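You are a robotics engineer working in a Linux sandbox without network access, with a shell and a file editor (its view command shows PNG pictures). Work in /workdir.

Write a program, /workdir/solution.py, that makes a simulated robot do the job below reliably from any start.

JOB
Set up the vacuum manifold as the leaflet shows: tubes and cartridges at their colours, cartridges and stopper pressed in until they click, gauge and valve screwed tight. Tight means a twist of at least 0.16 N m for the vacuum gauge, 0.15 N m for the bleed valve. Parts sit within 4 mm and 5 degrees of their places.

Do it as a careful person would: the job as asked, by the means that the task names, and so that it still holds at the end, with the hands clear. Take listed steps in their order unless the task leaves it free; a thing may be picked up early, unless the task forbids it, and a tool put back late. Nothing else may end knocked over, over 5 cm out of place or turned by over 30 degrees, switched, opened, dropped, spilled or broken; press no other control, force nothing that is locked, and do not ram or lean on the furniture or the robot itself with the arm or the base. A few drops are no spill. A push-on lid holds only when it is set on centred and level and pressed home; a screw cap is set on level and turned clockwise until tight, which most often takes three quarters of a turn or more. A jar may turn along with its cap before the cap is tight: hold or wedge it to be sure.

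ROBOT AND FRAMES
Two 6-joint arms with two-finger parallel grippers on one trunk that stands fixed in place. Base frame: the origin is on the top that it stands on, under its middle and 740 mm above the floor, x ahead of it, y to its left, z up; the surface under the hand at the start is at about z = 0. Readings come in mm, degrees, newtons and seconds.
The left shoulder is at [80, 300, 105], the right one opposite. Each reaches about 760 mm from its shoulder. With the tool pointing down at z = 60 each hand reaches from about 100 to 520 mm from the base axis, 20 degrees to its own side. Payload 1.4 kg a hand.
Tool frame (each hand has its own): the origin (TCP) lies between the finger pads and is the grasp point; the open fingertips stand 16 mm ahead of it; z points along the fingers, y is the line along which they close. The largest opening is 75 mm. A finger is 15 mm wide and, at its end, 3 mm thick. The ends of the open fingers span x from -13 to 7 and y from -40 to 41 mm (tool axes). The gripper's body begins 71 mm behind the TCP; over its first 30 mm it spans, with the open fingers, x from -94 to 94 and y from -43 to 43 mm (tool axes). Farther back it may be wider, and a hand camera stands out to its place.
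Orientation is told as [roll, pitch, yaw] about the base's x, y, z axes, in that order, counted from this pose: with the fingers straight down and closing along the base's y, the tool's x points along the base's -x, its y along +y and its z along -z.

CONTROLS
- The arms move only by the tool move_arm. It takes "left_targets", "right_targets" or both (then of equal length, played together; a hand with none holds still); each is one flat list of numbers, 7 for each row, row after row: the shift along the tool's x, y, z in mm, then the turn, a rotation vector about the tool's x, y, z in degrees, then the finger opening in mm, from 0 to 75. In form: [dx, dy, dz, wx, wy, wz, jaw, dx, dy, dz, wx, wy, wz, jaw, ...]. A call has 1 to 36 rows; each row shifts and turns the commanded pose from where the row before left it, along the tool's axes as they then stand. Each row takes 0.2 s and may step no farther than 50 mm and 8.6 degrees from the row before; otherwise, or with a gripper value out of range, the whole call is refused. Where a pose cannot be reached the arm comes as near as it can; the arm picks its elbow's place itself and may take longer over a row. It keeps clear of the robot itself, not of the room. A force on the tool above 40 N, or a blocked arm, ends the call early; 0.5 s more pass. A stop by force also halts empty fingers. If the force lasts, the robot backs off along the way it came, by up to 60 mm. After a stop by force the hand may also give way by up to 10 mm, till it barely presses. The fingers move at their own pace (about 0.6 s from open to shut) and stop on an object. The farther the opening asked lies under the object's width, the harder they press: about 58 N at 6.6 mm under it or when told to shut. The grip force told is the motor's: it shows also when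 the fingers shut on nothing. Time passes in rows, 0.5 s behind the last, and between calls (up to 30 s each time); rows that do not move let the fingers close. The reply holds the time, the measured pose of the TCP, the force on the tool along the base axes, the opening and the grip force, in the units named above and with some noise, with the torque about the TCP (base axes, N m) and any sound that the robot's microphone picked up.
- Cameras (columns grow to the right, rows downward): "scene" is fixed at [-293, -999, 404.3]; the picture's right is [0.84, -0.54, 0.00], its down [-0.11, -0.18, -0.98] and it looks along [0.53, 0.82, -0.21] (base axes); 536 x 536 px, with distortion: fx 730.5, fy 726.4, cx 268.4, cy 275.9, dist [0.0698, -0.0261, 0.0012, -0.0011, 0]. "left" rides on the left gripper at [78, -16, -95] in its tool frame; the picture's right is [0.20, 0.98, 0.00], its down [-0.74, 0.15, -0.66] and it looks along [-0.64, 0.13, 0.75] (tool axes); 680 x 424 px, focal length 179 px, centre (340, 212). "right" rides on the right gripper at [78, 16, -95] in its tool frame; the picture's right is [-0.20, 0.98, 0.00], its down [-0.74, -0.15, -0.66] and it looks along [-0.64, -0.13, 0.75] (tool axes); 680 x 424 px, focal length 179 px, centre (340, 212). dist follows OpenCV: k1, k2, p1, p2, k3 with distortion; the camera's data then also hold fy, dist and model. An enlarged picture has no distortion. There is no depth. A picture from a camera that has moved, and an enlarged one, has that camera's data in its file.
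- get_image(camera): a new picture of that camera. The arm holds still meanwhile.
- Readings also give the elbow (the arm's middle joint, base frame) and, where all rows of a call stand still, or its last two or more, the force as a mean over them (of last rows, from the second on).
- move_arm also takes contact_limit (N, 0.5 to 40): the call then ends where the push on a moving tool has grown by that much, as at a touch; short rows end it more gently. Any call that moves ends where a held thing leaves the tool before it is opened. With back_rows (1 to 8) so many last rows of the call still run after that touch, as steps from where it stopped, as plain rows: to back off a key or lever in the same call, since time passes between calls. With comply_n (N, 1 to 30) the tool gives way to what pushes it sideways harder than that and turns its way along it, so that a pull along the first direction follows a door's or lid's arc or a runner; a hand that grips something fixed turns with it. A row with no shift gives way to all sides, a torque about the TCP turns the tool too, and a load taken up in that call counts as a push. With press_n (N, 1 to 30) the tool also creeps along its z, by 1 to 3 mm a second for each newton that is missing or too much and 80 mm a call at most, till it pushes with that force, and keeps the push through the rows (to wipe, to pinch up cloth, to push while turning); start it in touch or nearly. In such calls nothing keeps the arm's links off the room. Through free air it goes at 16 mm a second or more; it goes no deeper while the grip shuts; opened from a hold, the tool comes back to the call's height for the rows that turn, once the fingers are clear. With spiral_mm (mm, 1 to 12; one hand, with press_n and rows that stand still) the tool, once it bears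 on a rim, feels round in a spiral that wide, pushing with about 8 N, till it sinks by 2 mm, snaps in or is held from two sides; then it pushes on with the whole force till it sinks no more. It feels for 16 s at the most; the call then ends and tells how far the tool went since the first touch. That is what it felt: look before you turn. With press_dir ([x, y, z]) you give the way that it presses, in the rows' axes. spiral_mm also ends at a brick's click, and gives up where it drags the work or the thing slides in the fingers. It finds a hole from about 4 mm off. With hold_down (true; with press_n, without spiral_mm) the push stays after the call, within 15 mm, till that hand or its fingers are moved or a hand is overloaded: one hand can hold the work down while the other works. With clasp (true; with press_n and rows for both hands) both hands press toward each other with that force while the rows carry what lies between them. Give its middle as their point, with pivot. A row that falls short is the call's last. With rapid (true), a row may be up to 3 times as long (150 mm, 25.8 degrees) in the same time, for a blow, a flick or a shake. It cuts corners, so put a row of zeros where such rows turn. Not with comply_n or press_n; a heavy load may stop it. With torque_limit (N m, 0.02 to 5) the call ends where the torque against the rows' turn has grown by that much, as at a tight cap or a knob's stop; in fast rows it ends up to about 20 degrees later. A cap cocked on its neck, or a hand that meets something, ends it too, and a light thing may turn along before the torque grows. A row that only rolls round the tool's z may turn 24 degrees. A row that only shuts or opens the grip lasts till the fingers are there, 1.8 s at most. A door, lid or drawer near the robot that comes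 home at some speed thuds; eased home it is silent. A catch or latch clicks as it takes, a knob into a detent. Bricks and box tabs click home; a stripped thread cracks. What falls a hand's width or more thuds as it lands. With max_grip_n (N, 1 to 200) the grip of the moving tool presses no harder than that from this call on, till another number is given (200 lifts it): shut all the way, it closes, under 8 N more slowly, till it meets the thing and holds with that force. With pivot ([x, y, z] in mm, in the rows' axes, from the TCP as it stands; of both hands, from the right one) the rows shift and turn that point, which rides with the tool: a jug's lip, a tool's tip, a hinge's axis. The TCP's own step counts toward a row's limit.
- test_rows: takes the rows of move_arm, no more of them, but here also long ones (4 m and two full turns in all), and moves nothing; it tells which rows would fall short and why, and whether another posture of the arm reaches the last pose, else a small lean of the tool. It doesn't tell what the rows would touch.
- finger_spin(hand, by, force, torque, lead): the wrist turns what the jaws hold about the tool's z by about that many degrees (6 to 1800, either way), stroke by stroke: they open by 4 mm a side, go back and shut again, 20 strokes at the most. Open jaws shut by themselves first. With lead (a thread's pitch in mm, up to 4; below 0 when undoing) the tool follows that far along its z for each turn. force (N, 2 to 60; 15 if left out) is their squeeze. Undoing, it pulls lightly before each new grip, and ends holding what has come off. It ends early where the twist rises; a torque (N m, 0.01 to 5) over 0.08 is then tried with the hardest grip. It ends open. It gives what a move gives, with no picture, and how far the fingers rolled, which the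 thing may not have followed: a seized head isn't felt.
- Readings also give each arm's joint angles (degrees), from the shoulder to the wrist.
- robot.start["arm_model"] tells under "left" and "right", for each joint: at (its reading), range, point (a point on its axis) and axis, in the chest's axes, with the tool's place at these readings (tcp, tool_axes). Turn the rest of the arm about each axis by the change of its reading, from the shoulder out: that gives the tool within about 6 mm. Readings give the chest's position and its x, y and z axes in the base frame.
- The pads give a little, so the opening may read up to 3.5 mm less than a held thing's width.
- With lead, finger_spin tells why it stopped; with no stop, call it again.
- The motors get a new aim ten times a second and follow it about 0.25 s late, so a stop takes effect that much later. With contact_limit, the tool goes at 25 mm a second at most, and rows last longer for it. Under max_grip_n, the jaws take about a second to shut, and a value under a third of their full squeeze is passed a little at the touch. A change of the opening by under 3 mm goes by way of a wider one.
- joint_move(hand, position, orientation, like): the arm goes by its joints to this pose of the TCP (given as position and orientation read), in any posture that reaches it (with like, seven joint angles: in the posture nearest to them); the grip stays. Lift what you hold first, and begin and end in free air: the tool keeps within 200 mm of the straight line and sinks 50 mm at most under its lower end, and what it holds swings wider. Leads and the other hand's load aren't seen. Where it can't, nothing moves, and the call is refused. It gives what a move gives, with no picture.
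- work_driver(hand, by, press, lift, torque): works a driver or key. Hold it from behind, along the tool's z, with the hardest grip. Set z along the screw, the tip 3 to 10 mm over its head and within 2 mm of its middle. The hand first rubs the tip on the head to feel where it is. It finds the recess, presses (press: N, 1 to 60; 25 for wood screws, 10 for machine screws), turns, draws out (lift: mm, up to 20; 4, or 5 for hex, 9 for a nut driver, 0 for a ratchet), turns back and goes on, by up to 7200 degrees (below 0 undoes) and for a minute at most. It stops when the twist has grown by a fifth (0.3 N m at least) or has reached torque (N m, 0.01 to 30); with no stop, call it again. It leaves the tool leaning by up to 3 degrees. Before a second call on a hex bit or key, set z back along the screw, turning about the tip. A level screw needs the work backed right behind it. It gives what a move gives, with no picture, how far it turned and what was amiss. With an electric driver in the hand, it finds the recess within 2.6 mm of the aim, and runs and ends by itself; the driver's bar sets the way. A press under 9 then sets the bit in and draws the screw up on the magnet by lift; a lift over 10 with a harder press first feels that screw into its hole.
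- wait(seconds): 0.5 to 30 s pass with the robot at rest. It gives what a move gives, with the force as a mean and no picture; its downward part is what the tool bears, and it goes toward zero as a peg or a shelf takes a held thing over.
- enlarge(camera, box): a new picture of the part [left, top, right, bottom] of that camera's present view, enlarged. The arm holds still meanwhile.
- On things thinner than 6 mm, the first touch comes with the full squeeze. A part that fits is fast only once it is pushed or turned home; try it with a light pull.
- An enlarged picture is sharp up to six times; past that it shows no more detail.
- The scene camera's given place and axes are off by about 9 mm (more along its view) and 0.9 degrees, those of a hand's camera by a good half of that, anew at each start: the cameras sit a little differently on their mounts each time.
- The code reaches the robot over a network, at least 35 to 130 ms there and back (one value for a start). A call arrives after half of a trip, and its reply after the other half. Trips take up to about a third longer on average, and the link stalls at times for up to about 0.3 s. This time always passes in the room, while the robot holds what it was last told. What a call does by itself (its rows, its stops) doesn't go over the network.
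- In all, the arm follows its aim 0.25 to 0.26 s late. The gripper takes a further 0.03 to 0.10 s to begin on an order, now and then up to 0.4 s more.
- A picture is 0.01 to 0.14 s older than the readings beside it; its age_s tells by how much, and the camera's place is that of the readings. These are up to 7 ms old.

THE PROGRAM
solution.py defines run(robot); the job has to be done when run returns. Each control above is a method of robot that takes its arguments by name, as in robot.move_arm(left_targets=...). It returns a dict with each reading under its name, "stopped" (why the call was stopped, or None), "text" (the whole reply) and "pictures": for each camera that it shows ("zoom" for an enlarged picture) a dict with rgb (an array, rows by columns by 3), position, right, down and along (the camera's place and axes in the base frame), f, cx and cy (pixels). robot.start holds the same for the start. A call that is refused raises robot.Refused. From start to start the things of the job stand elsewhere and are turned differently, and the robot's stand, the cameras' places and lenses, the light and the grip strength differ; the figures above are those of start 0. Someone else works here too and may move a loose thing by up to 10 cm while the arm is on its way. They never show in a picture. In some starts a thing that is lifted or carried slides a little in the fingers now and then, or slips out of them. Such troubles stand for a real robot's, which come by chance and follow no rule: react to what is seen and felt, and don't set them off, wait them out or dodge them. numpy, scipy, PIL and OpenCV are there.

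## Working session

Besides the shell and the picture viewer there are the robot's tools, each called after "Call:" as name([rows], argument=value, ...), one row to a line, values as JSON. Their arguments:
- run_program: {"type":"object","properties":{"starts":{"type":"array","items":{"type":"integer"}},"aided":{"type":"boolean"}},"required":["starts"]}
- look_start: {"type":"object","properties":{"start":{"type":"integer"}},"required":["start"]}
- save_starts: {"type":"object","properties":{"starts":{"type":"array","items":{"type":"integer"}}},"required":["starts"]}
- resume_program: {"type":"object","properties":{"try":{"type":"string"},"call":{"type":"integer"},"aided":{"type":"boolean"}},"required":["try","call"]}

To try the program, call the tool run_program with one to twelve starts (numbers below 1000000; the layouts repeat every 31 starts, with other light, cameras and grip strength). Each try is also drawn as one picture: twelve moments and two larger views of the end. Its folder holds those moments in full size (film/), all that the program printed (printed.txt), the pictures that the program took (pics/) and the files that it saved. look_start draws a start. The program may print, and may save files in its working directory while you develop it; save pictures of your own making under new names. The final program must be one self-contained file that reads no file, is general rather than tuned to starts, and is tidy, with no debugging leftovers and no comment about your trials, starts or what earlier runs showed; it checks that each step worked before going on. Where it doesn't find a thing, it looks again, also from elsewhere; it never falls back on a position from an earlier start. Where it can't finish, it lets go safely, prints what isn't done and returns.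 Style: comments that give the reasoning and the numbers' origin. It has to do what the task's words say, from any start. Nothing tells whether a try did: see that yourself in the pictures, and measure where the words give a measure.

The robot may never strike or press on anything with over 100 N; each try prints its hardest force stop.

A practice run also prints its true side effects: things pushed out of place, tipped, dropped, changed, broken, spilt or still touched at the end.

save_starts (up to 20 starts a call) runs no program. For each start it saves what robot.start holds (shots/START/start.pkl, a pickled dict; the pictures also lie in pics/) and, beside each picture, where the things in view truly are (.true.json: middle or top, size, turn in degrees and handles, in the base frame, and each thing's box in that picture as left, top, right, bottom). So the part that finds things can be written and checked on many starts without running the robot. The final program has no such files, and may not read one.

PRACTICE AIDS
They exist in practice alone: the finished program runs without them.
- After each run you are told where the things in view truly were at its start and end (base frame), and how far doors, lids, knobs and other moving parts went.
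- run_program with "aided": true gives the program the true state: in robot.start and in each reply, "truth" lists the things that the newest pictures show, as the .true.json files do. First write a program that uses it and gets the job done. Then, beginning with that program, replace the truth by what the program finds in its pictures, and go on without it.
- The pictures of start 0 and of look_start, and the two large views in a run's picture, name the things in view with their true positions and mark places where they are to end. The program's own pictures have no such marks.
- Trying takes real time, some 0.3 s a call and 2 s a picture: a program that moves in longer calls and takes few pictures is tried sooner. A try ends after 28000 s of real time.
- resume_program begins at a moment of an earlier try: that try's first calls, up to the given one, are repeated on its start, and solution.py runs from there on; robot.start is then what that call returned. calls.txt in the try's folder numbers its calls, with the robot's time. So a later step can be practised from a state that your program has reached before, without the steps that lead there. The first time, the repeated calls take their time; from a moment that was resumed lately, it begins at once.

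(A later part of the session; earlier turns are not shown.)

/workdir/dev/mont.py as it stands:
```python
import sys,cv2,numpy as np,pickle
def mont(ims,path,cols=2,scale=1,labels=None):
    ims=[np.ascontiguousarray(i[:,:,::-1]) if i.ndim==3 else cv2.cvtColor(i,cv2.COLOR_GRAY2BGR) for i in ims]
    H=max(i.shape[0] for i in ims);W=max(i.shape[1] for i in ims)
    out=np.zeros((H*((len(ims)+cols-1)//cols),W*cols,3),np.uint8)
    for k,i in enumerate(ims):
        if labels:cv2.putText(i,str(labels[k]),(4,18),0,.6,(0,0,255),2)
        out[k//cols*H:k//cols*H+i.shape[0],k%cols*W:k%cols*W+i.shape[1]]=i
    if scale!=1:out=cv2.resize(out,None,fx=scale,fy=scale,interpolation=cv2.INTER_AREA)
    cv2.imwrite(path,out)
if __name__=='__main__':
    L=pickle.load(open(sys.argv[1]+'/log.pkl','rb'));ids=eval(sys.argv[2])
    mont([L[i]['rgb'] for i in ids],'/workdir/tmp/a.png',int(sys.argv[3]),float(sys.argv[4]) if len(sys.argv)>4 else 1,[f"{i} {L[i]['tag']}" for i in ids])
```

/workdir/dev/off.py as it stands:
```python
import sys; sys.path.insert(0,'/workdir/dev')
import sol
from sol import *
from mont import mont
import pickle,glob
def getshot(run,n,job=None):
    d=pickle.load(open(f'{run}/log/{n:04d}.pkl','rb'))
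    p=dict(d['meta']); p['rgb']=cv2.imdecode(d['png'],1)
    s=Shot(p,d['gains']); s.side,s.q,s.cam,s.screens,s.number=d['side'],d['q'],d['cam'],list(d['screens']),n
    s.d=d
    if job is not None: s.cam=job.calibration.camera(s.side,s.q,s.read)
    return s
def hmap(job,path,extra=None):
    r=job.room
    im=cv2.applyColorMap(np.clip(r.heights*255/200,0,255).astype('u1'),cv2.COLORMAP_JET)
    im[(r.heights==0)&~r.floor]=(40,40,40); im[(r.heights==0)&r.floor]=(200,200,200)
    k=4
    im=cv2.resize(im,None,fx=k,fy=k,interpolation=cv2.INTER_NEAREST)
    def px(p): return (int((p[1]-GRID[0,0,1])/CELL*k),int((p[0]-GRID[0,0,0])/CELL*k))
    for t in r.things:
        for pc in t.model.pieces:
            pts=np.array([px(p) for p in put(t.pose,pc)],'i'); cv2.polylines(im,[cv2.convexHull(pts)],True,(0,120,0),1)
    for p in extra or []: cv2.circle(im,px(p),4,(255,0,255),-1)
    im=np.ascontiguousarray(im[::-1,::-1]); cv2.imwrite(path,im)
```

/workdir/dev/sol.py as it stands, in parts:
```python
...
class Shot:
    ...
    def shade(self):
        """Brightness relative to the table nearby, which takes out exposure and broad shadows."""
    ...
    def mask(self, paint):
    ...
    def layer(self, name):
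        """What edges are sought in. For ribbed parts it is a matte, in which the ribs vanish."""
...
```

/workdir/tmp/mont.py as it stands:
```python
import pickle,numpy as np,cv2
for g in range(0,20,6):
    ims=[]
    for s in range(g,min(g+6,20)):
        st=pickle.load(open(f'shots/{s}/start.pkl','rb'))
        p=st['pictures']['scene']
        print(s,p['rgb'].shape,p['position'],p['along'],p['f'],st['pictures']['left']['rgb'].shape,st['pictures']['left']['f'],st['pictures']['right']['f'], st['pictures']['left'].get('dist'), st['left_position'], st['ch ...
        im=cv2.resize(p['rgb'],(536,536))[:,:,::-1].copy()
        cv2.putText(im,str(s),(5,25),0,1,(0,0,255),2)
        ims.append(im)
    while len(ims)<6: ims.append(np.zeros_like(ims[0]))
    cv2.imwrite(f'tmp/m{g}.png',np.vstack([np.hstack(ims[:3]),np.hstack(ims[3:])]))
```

View /tmp/m.png

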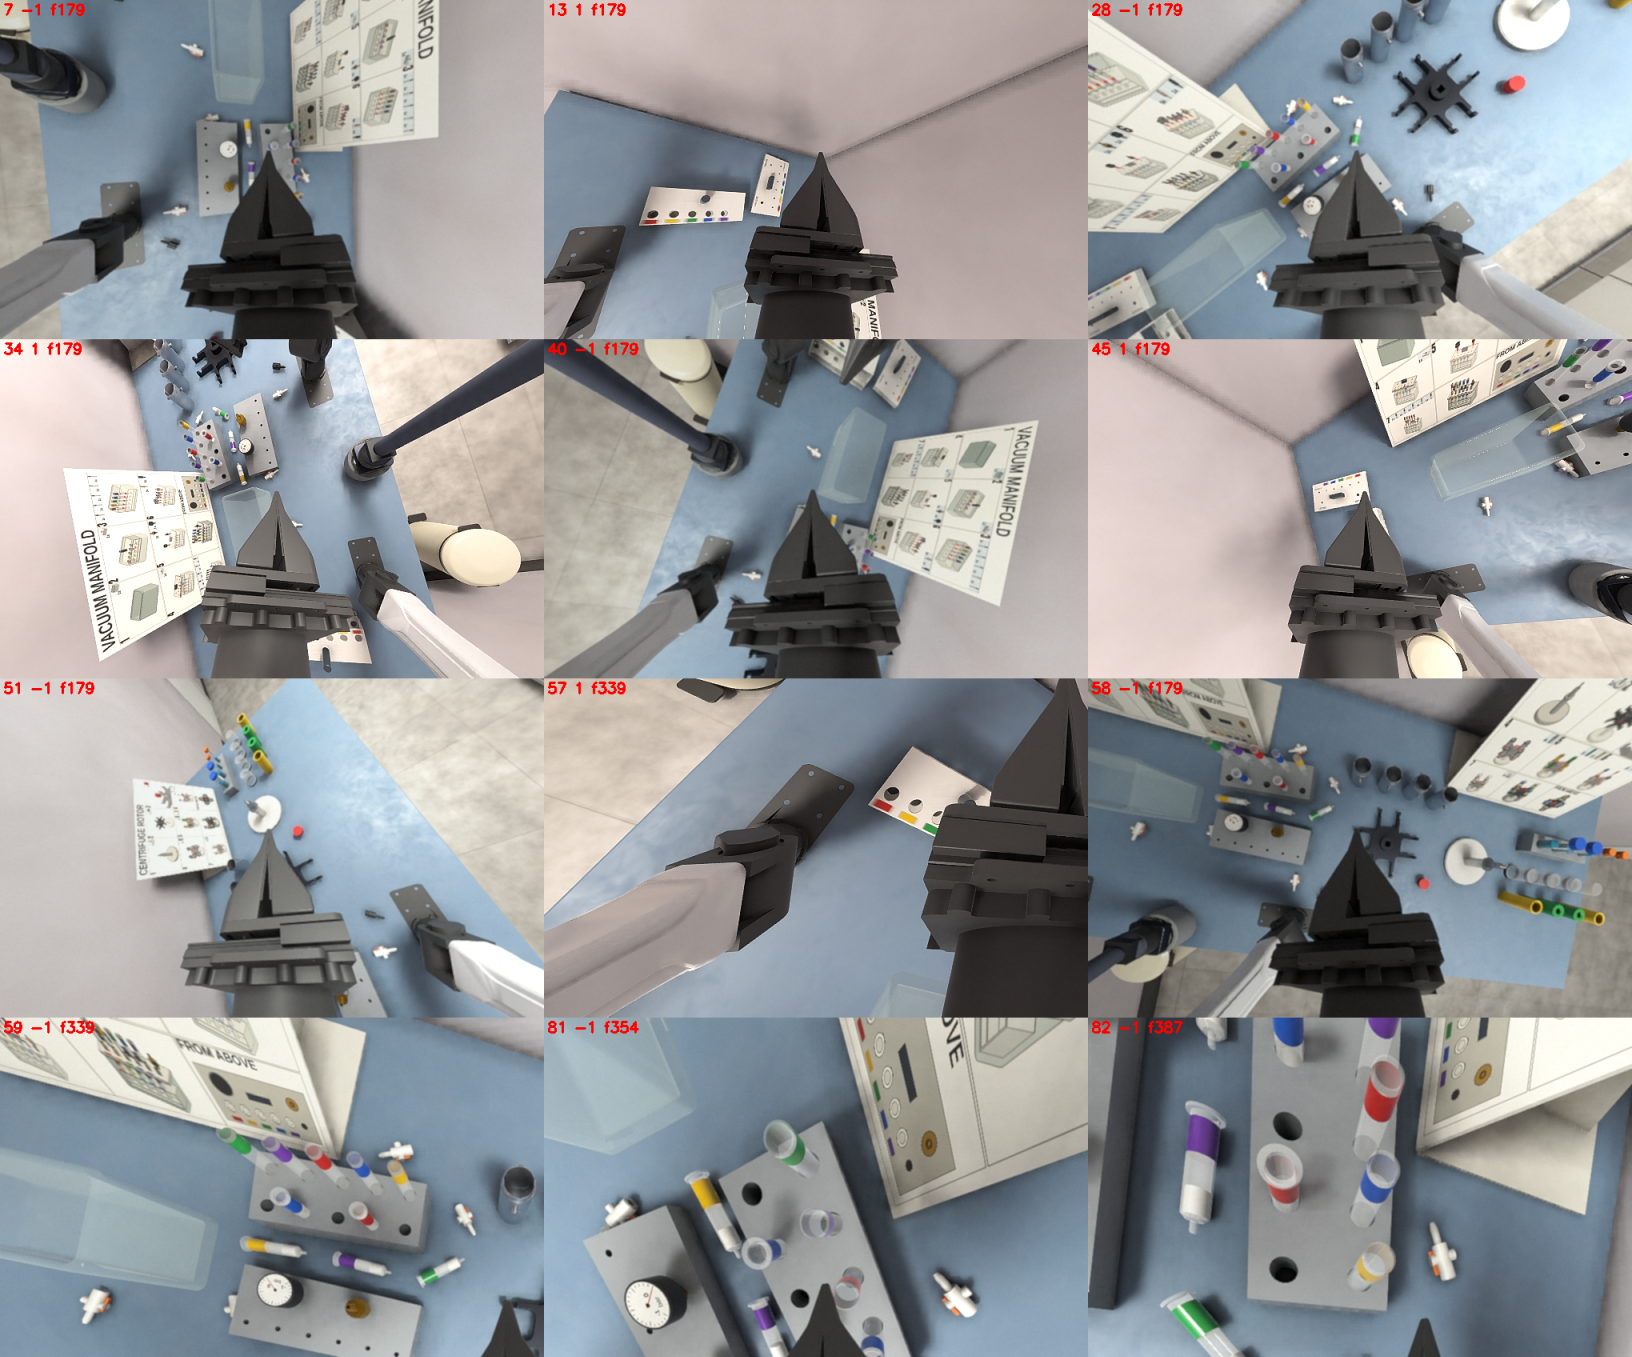

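```bash
cd /workdir; cat > /tmp/a.py <<'EOF'
import sys; sys.path.insert(0,'/workdir/dev')
from off import *
run='/workdir/runs/012_start10'
ims=[];lab=[]
for n in (28,58,34):
    s=getshot(run,n); 
    im=s.image+4
    chroma=np.log(im[...,2]/im[...,0])
    g=np.log(im.mean(2))
    grad=np.hypot(cv2.Sobel(g,-1,1,0,scale=1/8),cv2.Sobel(g,-1,0,1,scale=1/8))
    t=s.mask('table')
    med=np.median(chroma[t])
    print(med,np.percentile(chroma[t],[2,10,50,90,98]).round(2).tolist(),np.percentile(grad[t],[50,80,90,95]).round(3).tolist())
    ims+= [s.rgb.copy(), cv2.applyColorMap(np.clip(chroma/med*128,0,255).astype('u1'),cv2.COLORMAP_JET)[...,::-1], np.clip(grad*255/0.05,0,255).astype('u1')]
mont(ims,'/tmp/m.png',3,0.9)
EOF
python3 /tmp/a.py
```

```text
0.2574928 [0.15, 0.19, 0.26, 0.31, 0.32] [0.005, 0.017, 0.038, 0.091]
0.29812747 [0.16, 0.21, 0.3, 0.33, 0.34] [0.007, 0.024, 0.049, 0.099]
0.27549404 [0.16, 0.2, 0.28, 0.31, 0.33] [0.009, 0.034, 0.067, 0.134]
```

View /tmp/m.png

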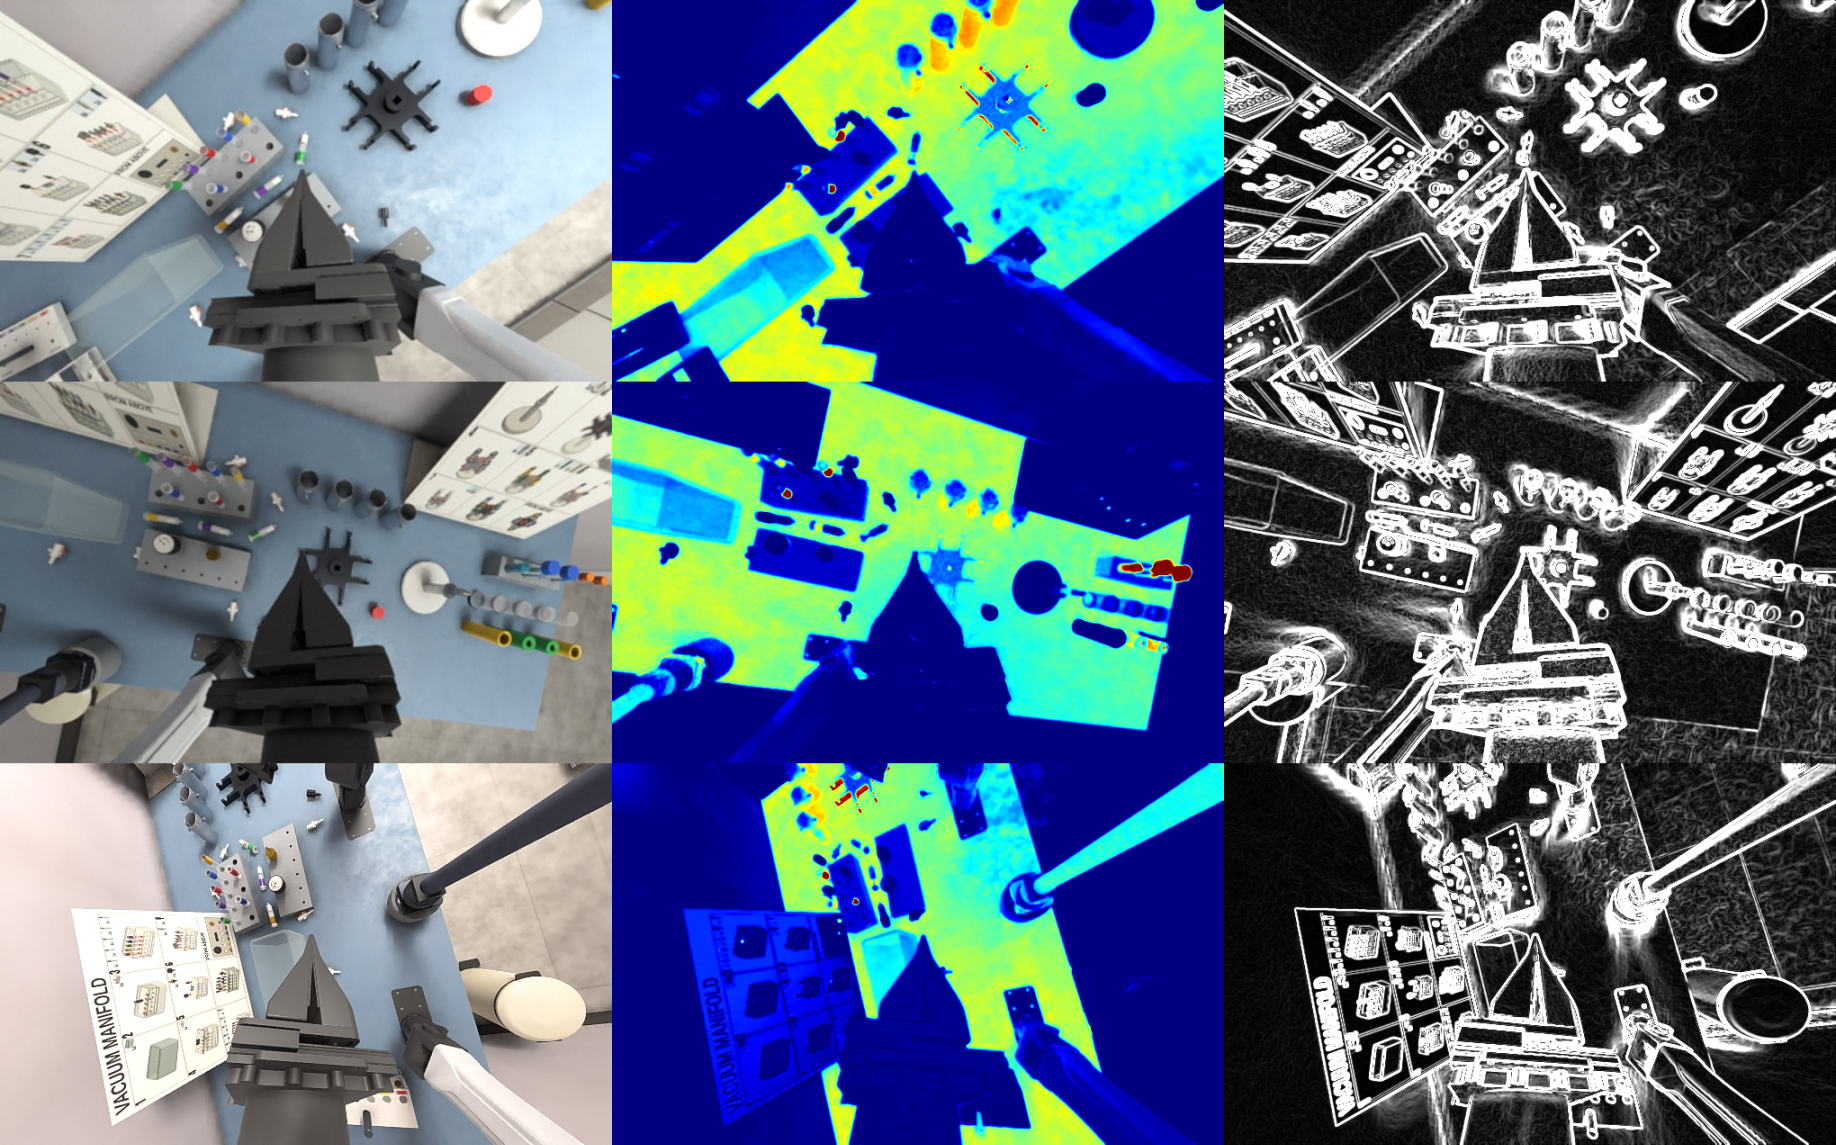

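```bash
cd /workdir; grep -n -B1 "115.9\|116.*-35" runs/012_start10/printed.txt; sed -n '190,$p' runs/012_start10/printed.txt | grep -v "^seed\|stopper" | cut -c1-200; ls runs/012_start10/fit | tr '\n' ' '
```

```text
210-seed black [ 142. -361.   12.] 1  1
211:  fit 166 ('stopper', None) g0.47 n173 p0.93 [ 115.9 -352.     7. ]
THING block [ 261.7 -186.1    0.8] yaw -92.5 axis [0.0, 0.0, 1.0]
THING stand [ 422.7 -180.2    0.5] yaw -87.4 axis [0.0, 0.0, 1.0]
THING lid [433.7 509.2  -0.7] yaw 78.1 axis [0.0, 0.0, 1.0]
THING rack [223.  430.5  -0.7] yaw -2.5 axis [0.0, 0.0, 1.0]
THING tank [321.5 102.1   0. ] yaw -91.3 axis [0.0, 0.0, 1.0]
THING red cartridge [ 402.1 -226.3   42.9] yaw -87.4 axis [-0.0, -0.01, 1.0]
THING blue cartridge [ 398.3 -139.    42.4] yaw -87.4 axis [-0.01, -0.01, 1.0]
THING gauge [ 288.  -143.    40.2] yaw -92.5 axis [0.0, -0.03, 1.0]
THING stopcock [222.1 117.2   5.4] yaw 76.7 axis [0.97, -0.26, -0.0]
THING yellow cartridge [346.6 -97.1   8.7] yaw 89.3 axis [-0.05, 1.0, 0.05]
THING purple cartridge [ 346.4 -213.6    8.5] yaw 86.2 axis [0.05, 1.0, 0.03]
THING stopcock [ 521.5 -228.6    5.3] yaw 24.2 axis [0.43, -0.9, 0.0]
THING green cartridge [ 363.  -323.8    7.4] yaw 130.6 axis [-0.64, 0.77, 0.04]
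THING stopcock [249.1 -57.2   7.6] yaw 103.5 axis [0.97, 0.26, 0.0]
THING stopcock [ 152.5 -282.8    6.5] yaw 90.1 axis [1.0, 0.04, 0.01]
THING stopcock [ 447.9 -346.4    5.1] yaw 130.2 axis [0.76, 0.65, 0.0]
TERMS [ 0.6  0.1  0.1 -0.8 -1.5 -0.4] [0.04, 0.06, 0.26, 0.36] [-4.   0.5 -0.9] [0.19, -0.89] [-2.5 -0.5 -7.7] [-0.2 -0.5 -0.3]
TERMS [-2.  -0.4  1.   2.4 -1.7 -3.1] [0.06, 0.05, 0.26, 0.48] [ 4.  -0.5 -1.8] [0.08, -1.04] [2.  0.4 3.6] [-0.3 -0.2 -0.3]
ERR [1.2 2.8 3.  1.6 3.7 1.5 1.4 4.4 3.3 1.6 1.9 1.8 1.8 3.6 3.1 2.1 1.2 1.8 1.3 1.6 1.6 1.5]
TIP [-1.7 -0.7 -0.9] [-0.  -0.   0.2]
TIP [-0.9 -1.3  0. ] [ 0.5 -0.  -0.1]
CHECKPOINT found call 334 cpu 42
0006_block.jpg 0011_stand.jpg 0012_block.jpg 0025_lid.jpg 0026_rack.jpg 0027_stand.jpg 0033_stand.jpg 0038_stand.jpg 0039_block.jpg 0044_rack.jpg 0049_lid.jpg 0050_stand.jpg 0063_stand.jpg 0064_block.jpg 0069_lid.jpg 0070_rack.jpg 0071_tank.jpg 0072_lid.jpg 0073_rack.jpg 0074_stand.jpg 0075_tank.jpg 0076_stand.jpg 0077_block.jpg 0078_tank.jpg 0079_stand.jpg 0080_block.jpg 0082_tubered.jpg 0083_cartridgeblue.jpg 0083_cartridgegreen.jpg 0083_cartridgepurple.jpg 0083_cartridgered.jpg 0083_cartridgeyellow.jpg 0084_cartridgeblue.jpg 0084_cartridgegreen.jpg 0084_cartridgepurple.jpg 0084_cartridgered.jpg 0084_cartridgeyellow.jpg 0085_gaugeNone.jpg 0085_valveNone.jpg 0086_stopcockNone.jpg 0087_stopperNone.jpg 0088_cartridgeyellow.jpg 0088_valveNone.jpg 0089_cartridgepurple.jpg 0090_stopperNone.jpg 0091_stopcockNone.jpg 0092_cartridgegreen.jpg 0093_stopperNone.jpg 0094_stopperNone.jpg 0095_stopperNone.jpg 0097_stopperNone.jpg 0098_stopcockNone.jpg 0099_stopperNone.jpg 0100_stopperNone.jpg 0101_stopcockNone.jpg 0102_tubeyellow.jpg 0102_valveNone.jpg 0105_stopcockNone.jpg 0106_stopperNone.jpg 0108_stopperNone.jpg 0109_stopperNone.jpg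 0111_stopperNone.jpg 0114_stopperNone.jpg 0115_stopperNone.jpg 0116_stopperNone.jpg 0117_stopperNone.jpg 0118_stopperNone.jpg 0119_stopperNone.jpg 0121_tubered.jpg 0123_stopperNone.jpg 0127_stopperNone.jpg 0128_tubegreen.jpg 0134_stopperNone.jpg 0135_stopperNone.jpg 0136_stopperNone.jpg 0138_stopperNone.jpg 0143_stopperNone.jpg 0147_stopperNone.jpg 0150_stopperNone.jpg 0151_stopperNone.jpg 0152_stopperNone.jpg 0154_stopperNone.jpg 0161_stopperNone.jpg 0165_stopperNone.jpg 0166_stopperNone.jpg 0174_stopperNone.jpg 0175_stopperNone.jpg 0176_stopperNone.jpg 0177_stopperNone.jpg 0182_stopperNone.jpg 0183_stopperNone.jpg 0184_stopperNone.jpg 0185_stopperNone.jpg 0195_stopperNone.jpg 
```

```bash
cd /workdir; cat > /tmp/a.py <<'EOF'
import sys; sys.path.insert(0,'/workdir/dev')
from off import *
run='/workdir/runs/012_start10'
ims=[]
for f,n,lay in (('0166_stopperNone',166,'dark'),('0102_valveNone',102,'brass'),('0085_valveNone',85,'brass'),('0082_tubered',82,None)):
    s=getshot(run,n)
    a=cv2.imread(f'{run}/fit/{f}.jpg')[...,::-1]
    pts=np.argwhere((a[...,1]>200)&(a[...,0]<80)&(a[...,2]<80)); c=np.median(pts,0).astype(int)
    y,x=np.clip(c[0]-70,0,424-140),np.clip(c[1]-90,0,680-180)
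    cut=lambda i: cv2.resize(np.ascontiguousarray(i[y:y+140,x:x+180]),None,fx=3,fy=3,interpolation=cv2.INTER_CUBIC)
    ims+=[cut(s.rgb),cut(a),cut((s.layer(lay)*2).astype('u1') if lay else s.mask('red').astype('u1')*255)]
    if lay=='dark': print(s.shade[c[0]-20:c[0]+20:3,c[1]-30:c[1]+30:3].round(1))
mont(ims,'/tmp/m.png',3,0.9)
EOF
python3 /tmp/a.py
```

```text
[[1.  1.  1.  1.  1.  1.  0.9 0.8 0.5 0.6 0.6 0.6 0.5 0.5 0.5 0.6 0.7 0.8 0.8 0.8]
 [1.  1.  1.  1.  1.  0.9 0.9 0.7 0.4 0.3 0.4 0.4 0.5 0.6 0.6 0.6 0.6 0.6 0.5 0.6]
 [1.  1.  1.  1.  1.  0.9 0.8 0.6 0.6 0.6 0.7 0.6 0.5 0.4 0.4 0.4 0.5 0.6 0.6 0.7]
 [1.  1.  1.  1.  0.9 0.9 0.5 0.4 0.4 0.5 0.5 0.5 0.6 0.6 0.7 0.6 0.5 0.5 0.4 0.4]
 [1.  1.  1.  1.  0.9 0.9 0.3 0.3 0.3 0.3 0.4 0.4 0.4 0.5 0.5 0.5 0.6 0.7 0.7 0.7]
 [1.  1.  1.  0.9 0.9 0.7 0.5 0.4 0.3 0.3 0.2 0.2 0.3 0.3 0.4 0.4 0.4 0.4 0.5 0.5]
 [1.  1.  1.  0.9 0.9 0.4 0.4 0.5 0.5 0.5 0.5 0.4 0.4 0.3 0.2 0.2 0.3 0.3 0.4 0.4]
 [1.  1.  1.  0.9 0.8 0.3 0.2 0.2 0.3 0.3 0.4 0.5 0.5 0.5 0.5 0.5 0.4 0.3 0.3 0.2]
 [1.  1.  1.  0.8 0.7 0.4 0.3 0.2 0.2 0.2 0.2 0.2 0.3 0.3 0.4 0.5 0.5 0.6 0.5 0.5]
 [1.  1.  0.9 0.8 0.6 0.4 0.3 0.2 0.2 0.2 0.2 0.2 0.2 0.2 0.2 0.2 0.3 0.3 0.4 0.5]
 [1.  1.  0.9 0.8 0.6 0.5 0.4 0.3 0.3 0.2 0.2 0.2 0.2 0.2 0.2 0.2 0.2 0.2 0.2 0.3]
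 [1.  1.  1.  0.8 0.7 0.5 0.5 0.4 0.4 0.3 0.3 0.3 0.2 0.2 0.2 0.2 0.2 0.2 0.2 0.2]
 [1.  1.  1.  0.9 0.8 0.7 0.6 0.6 0.5 0.5 0.4 0.4 0.3 0.3 0.3 0.3 0.2 0.2 0.2 0.3]
 [1.  1.  1.  0.9 0.9 0.8 0.8 0.8 0.7 0.7 0.6 0.6 0.5 0.5 0.4 0.4 0.4 0.3 0.3 0.4]]
```

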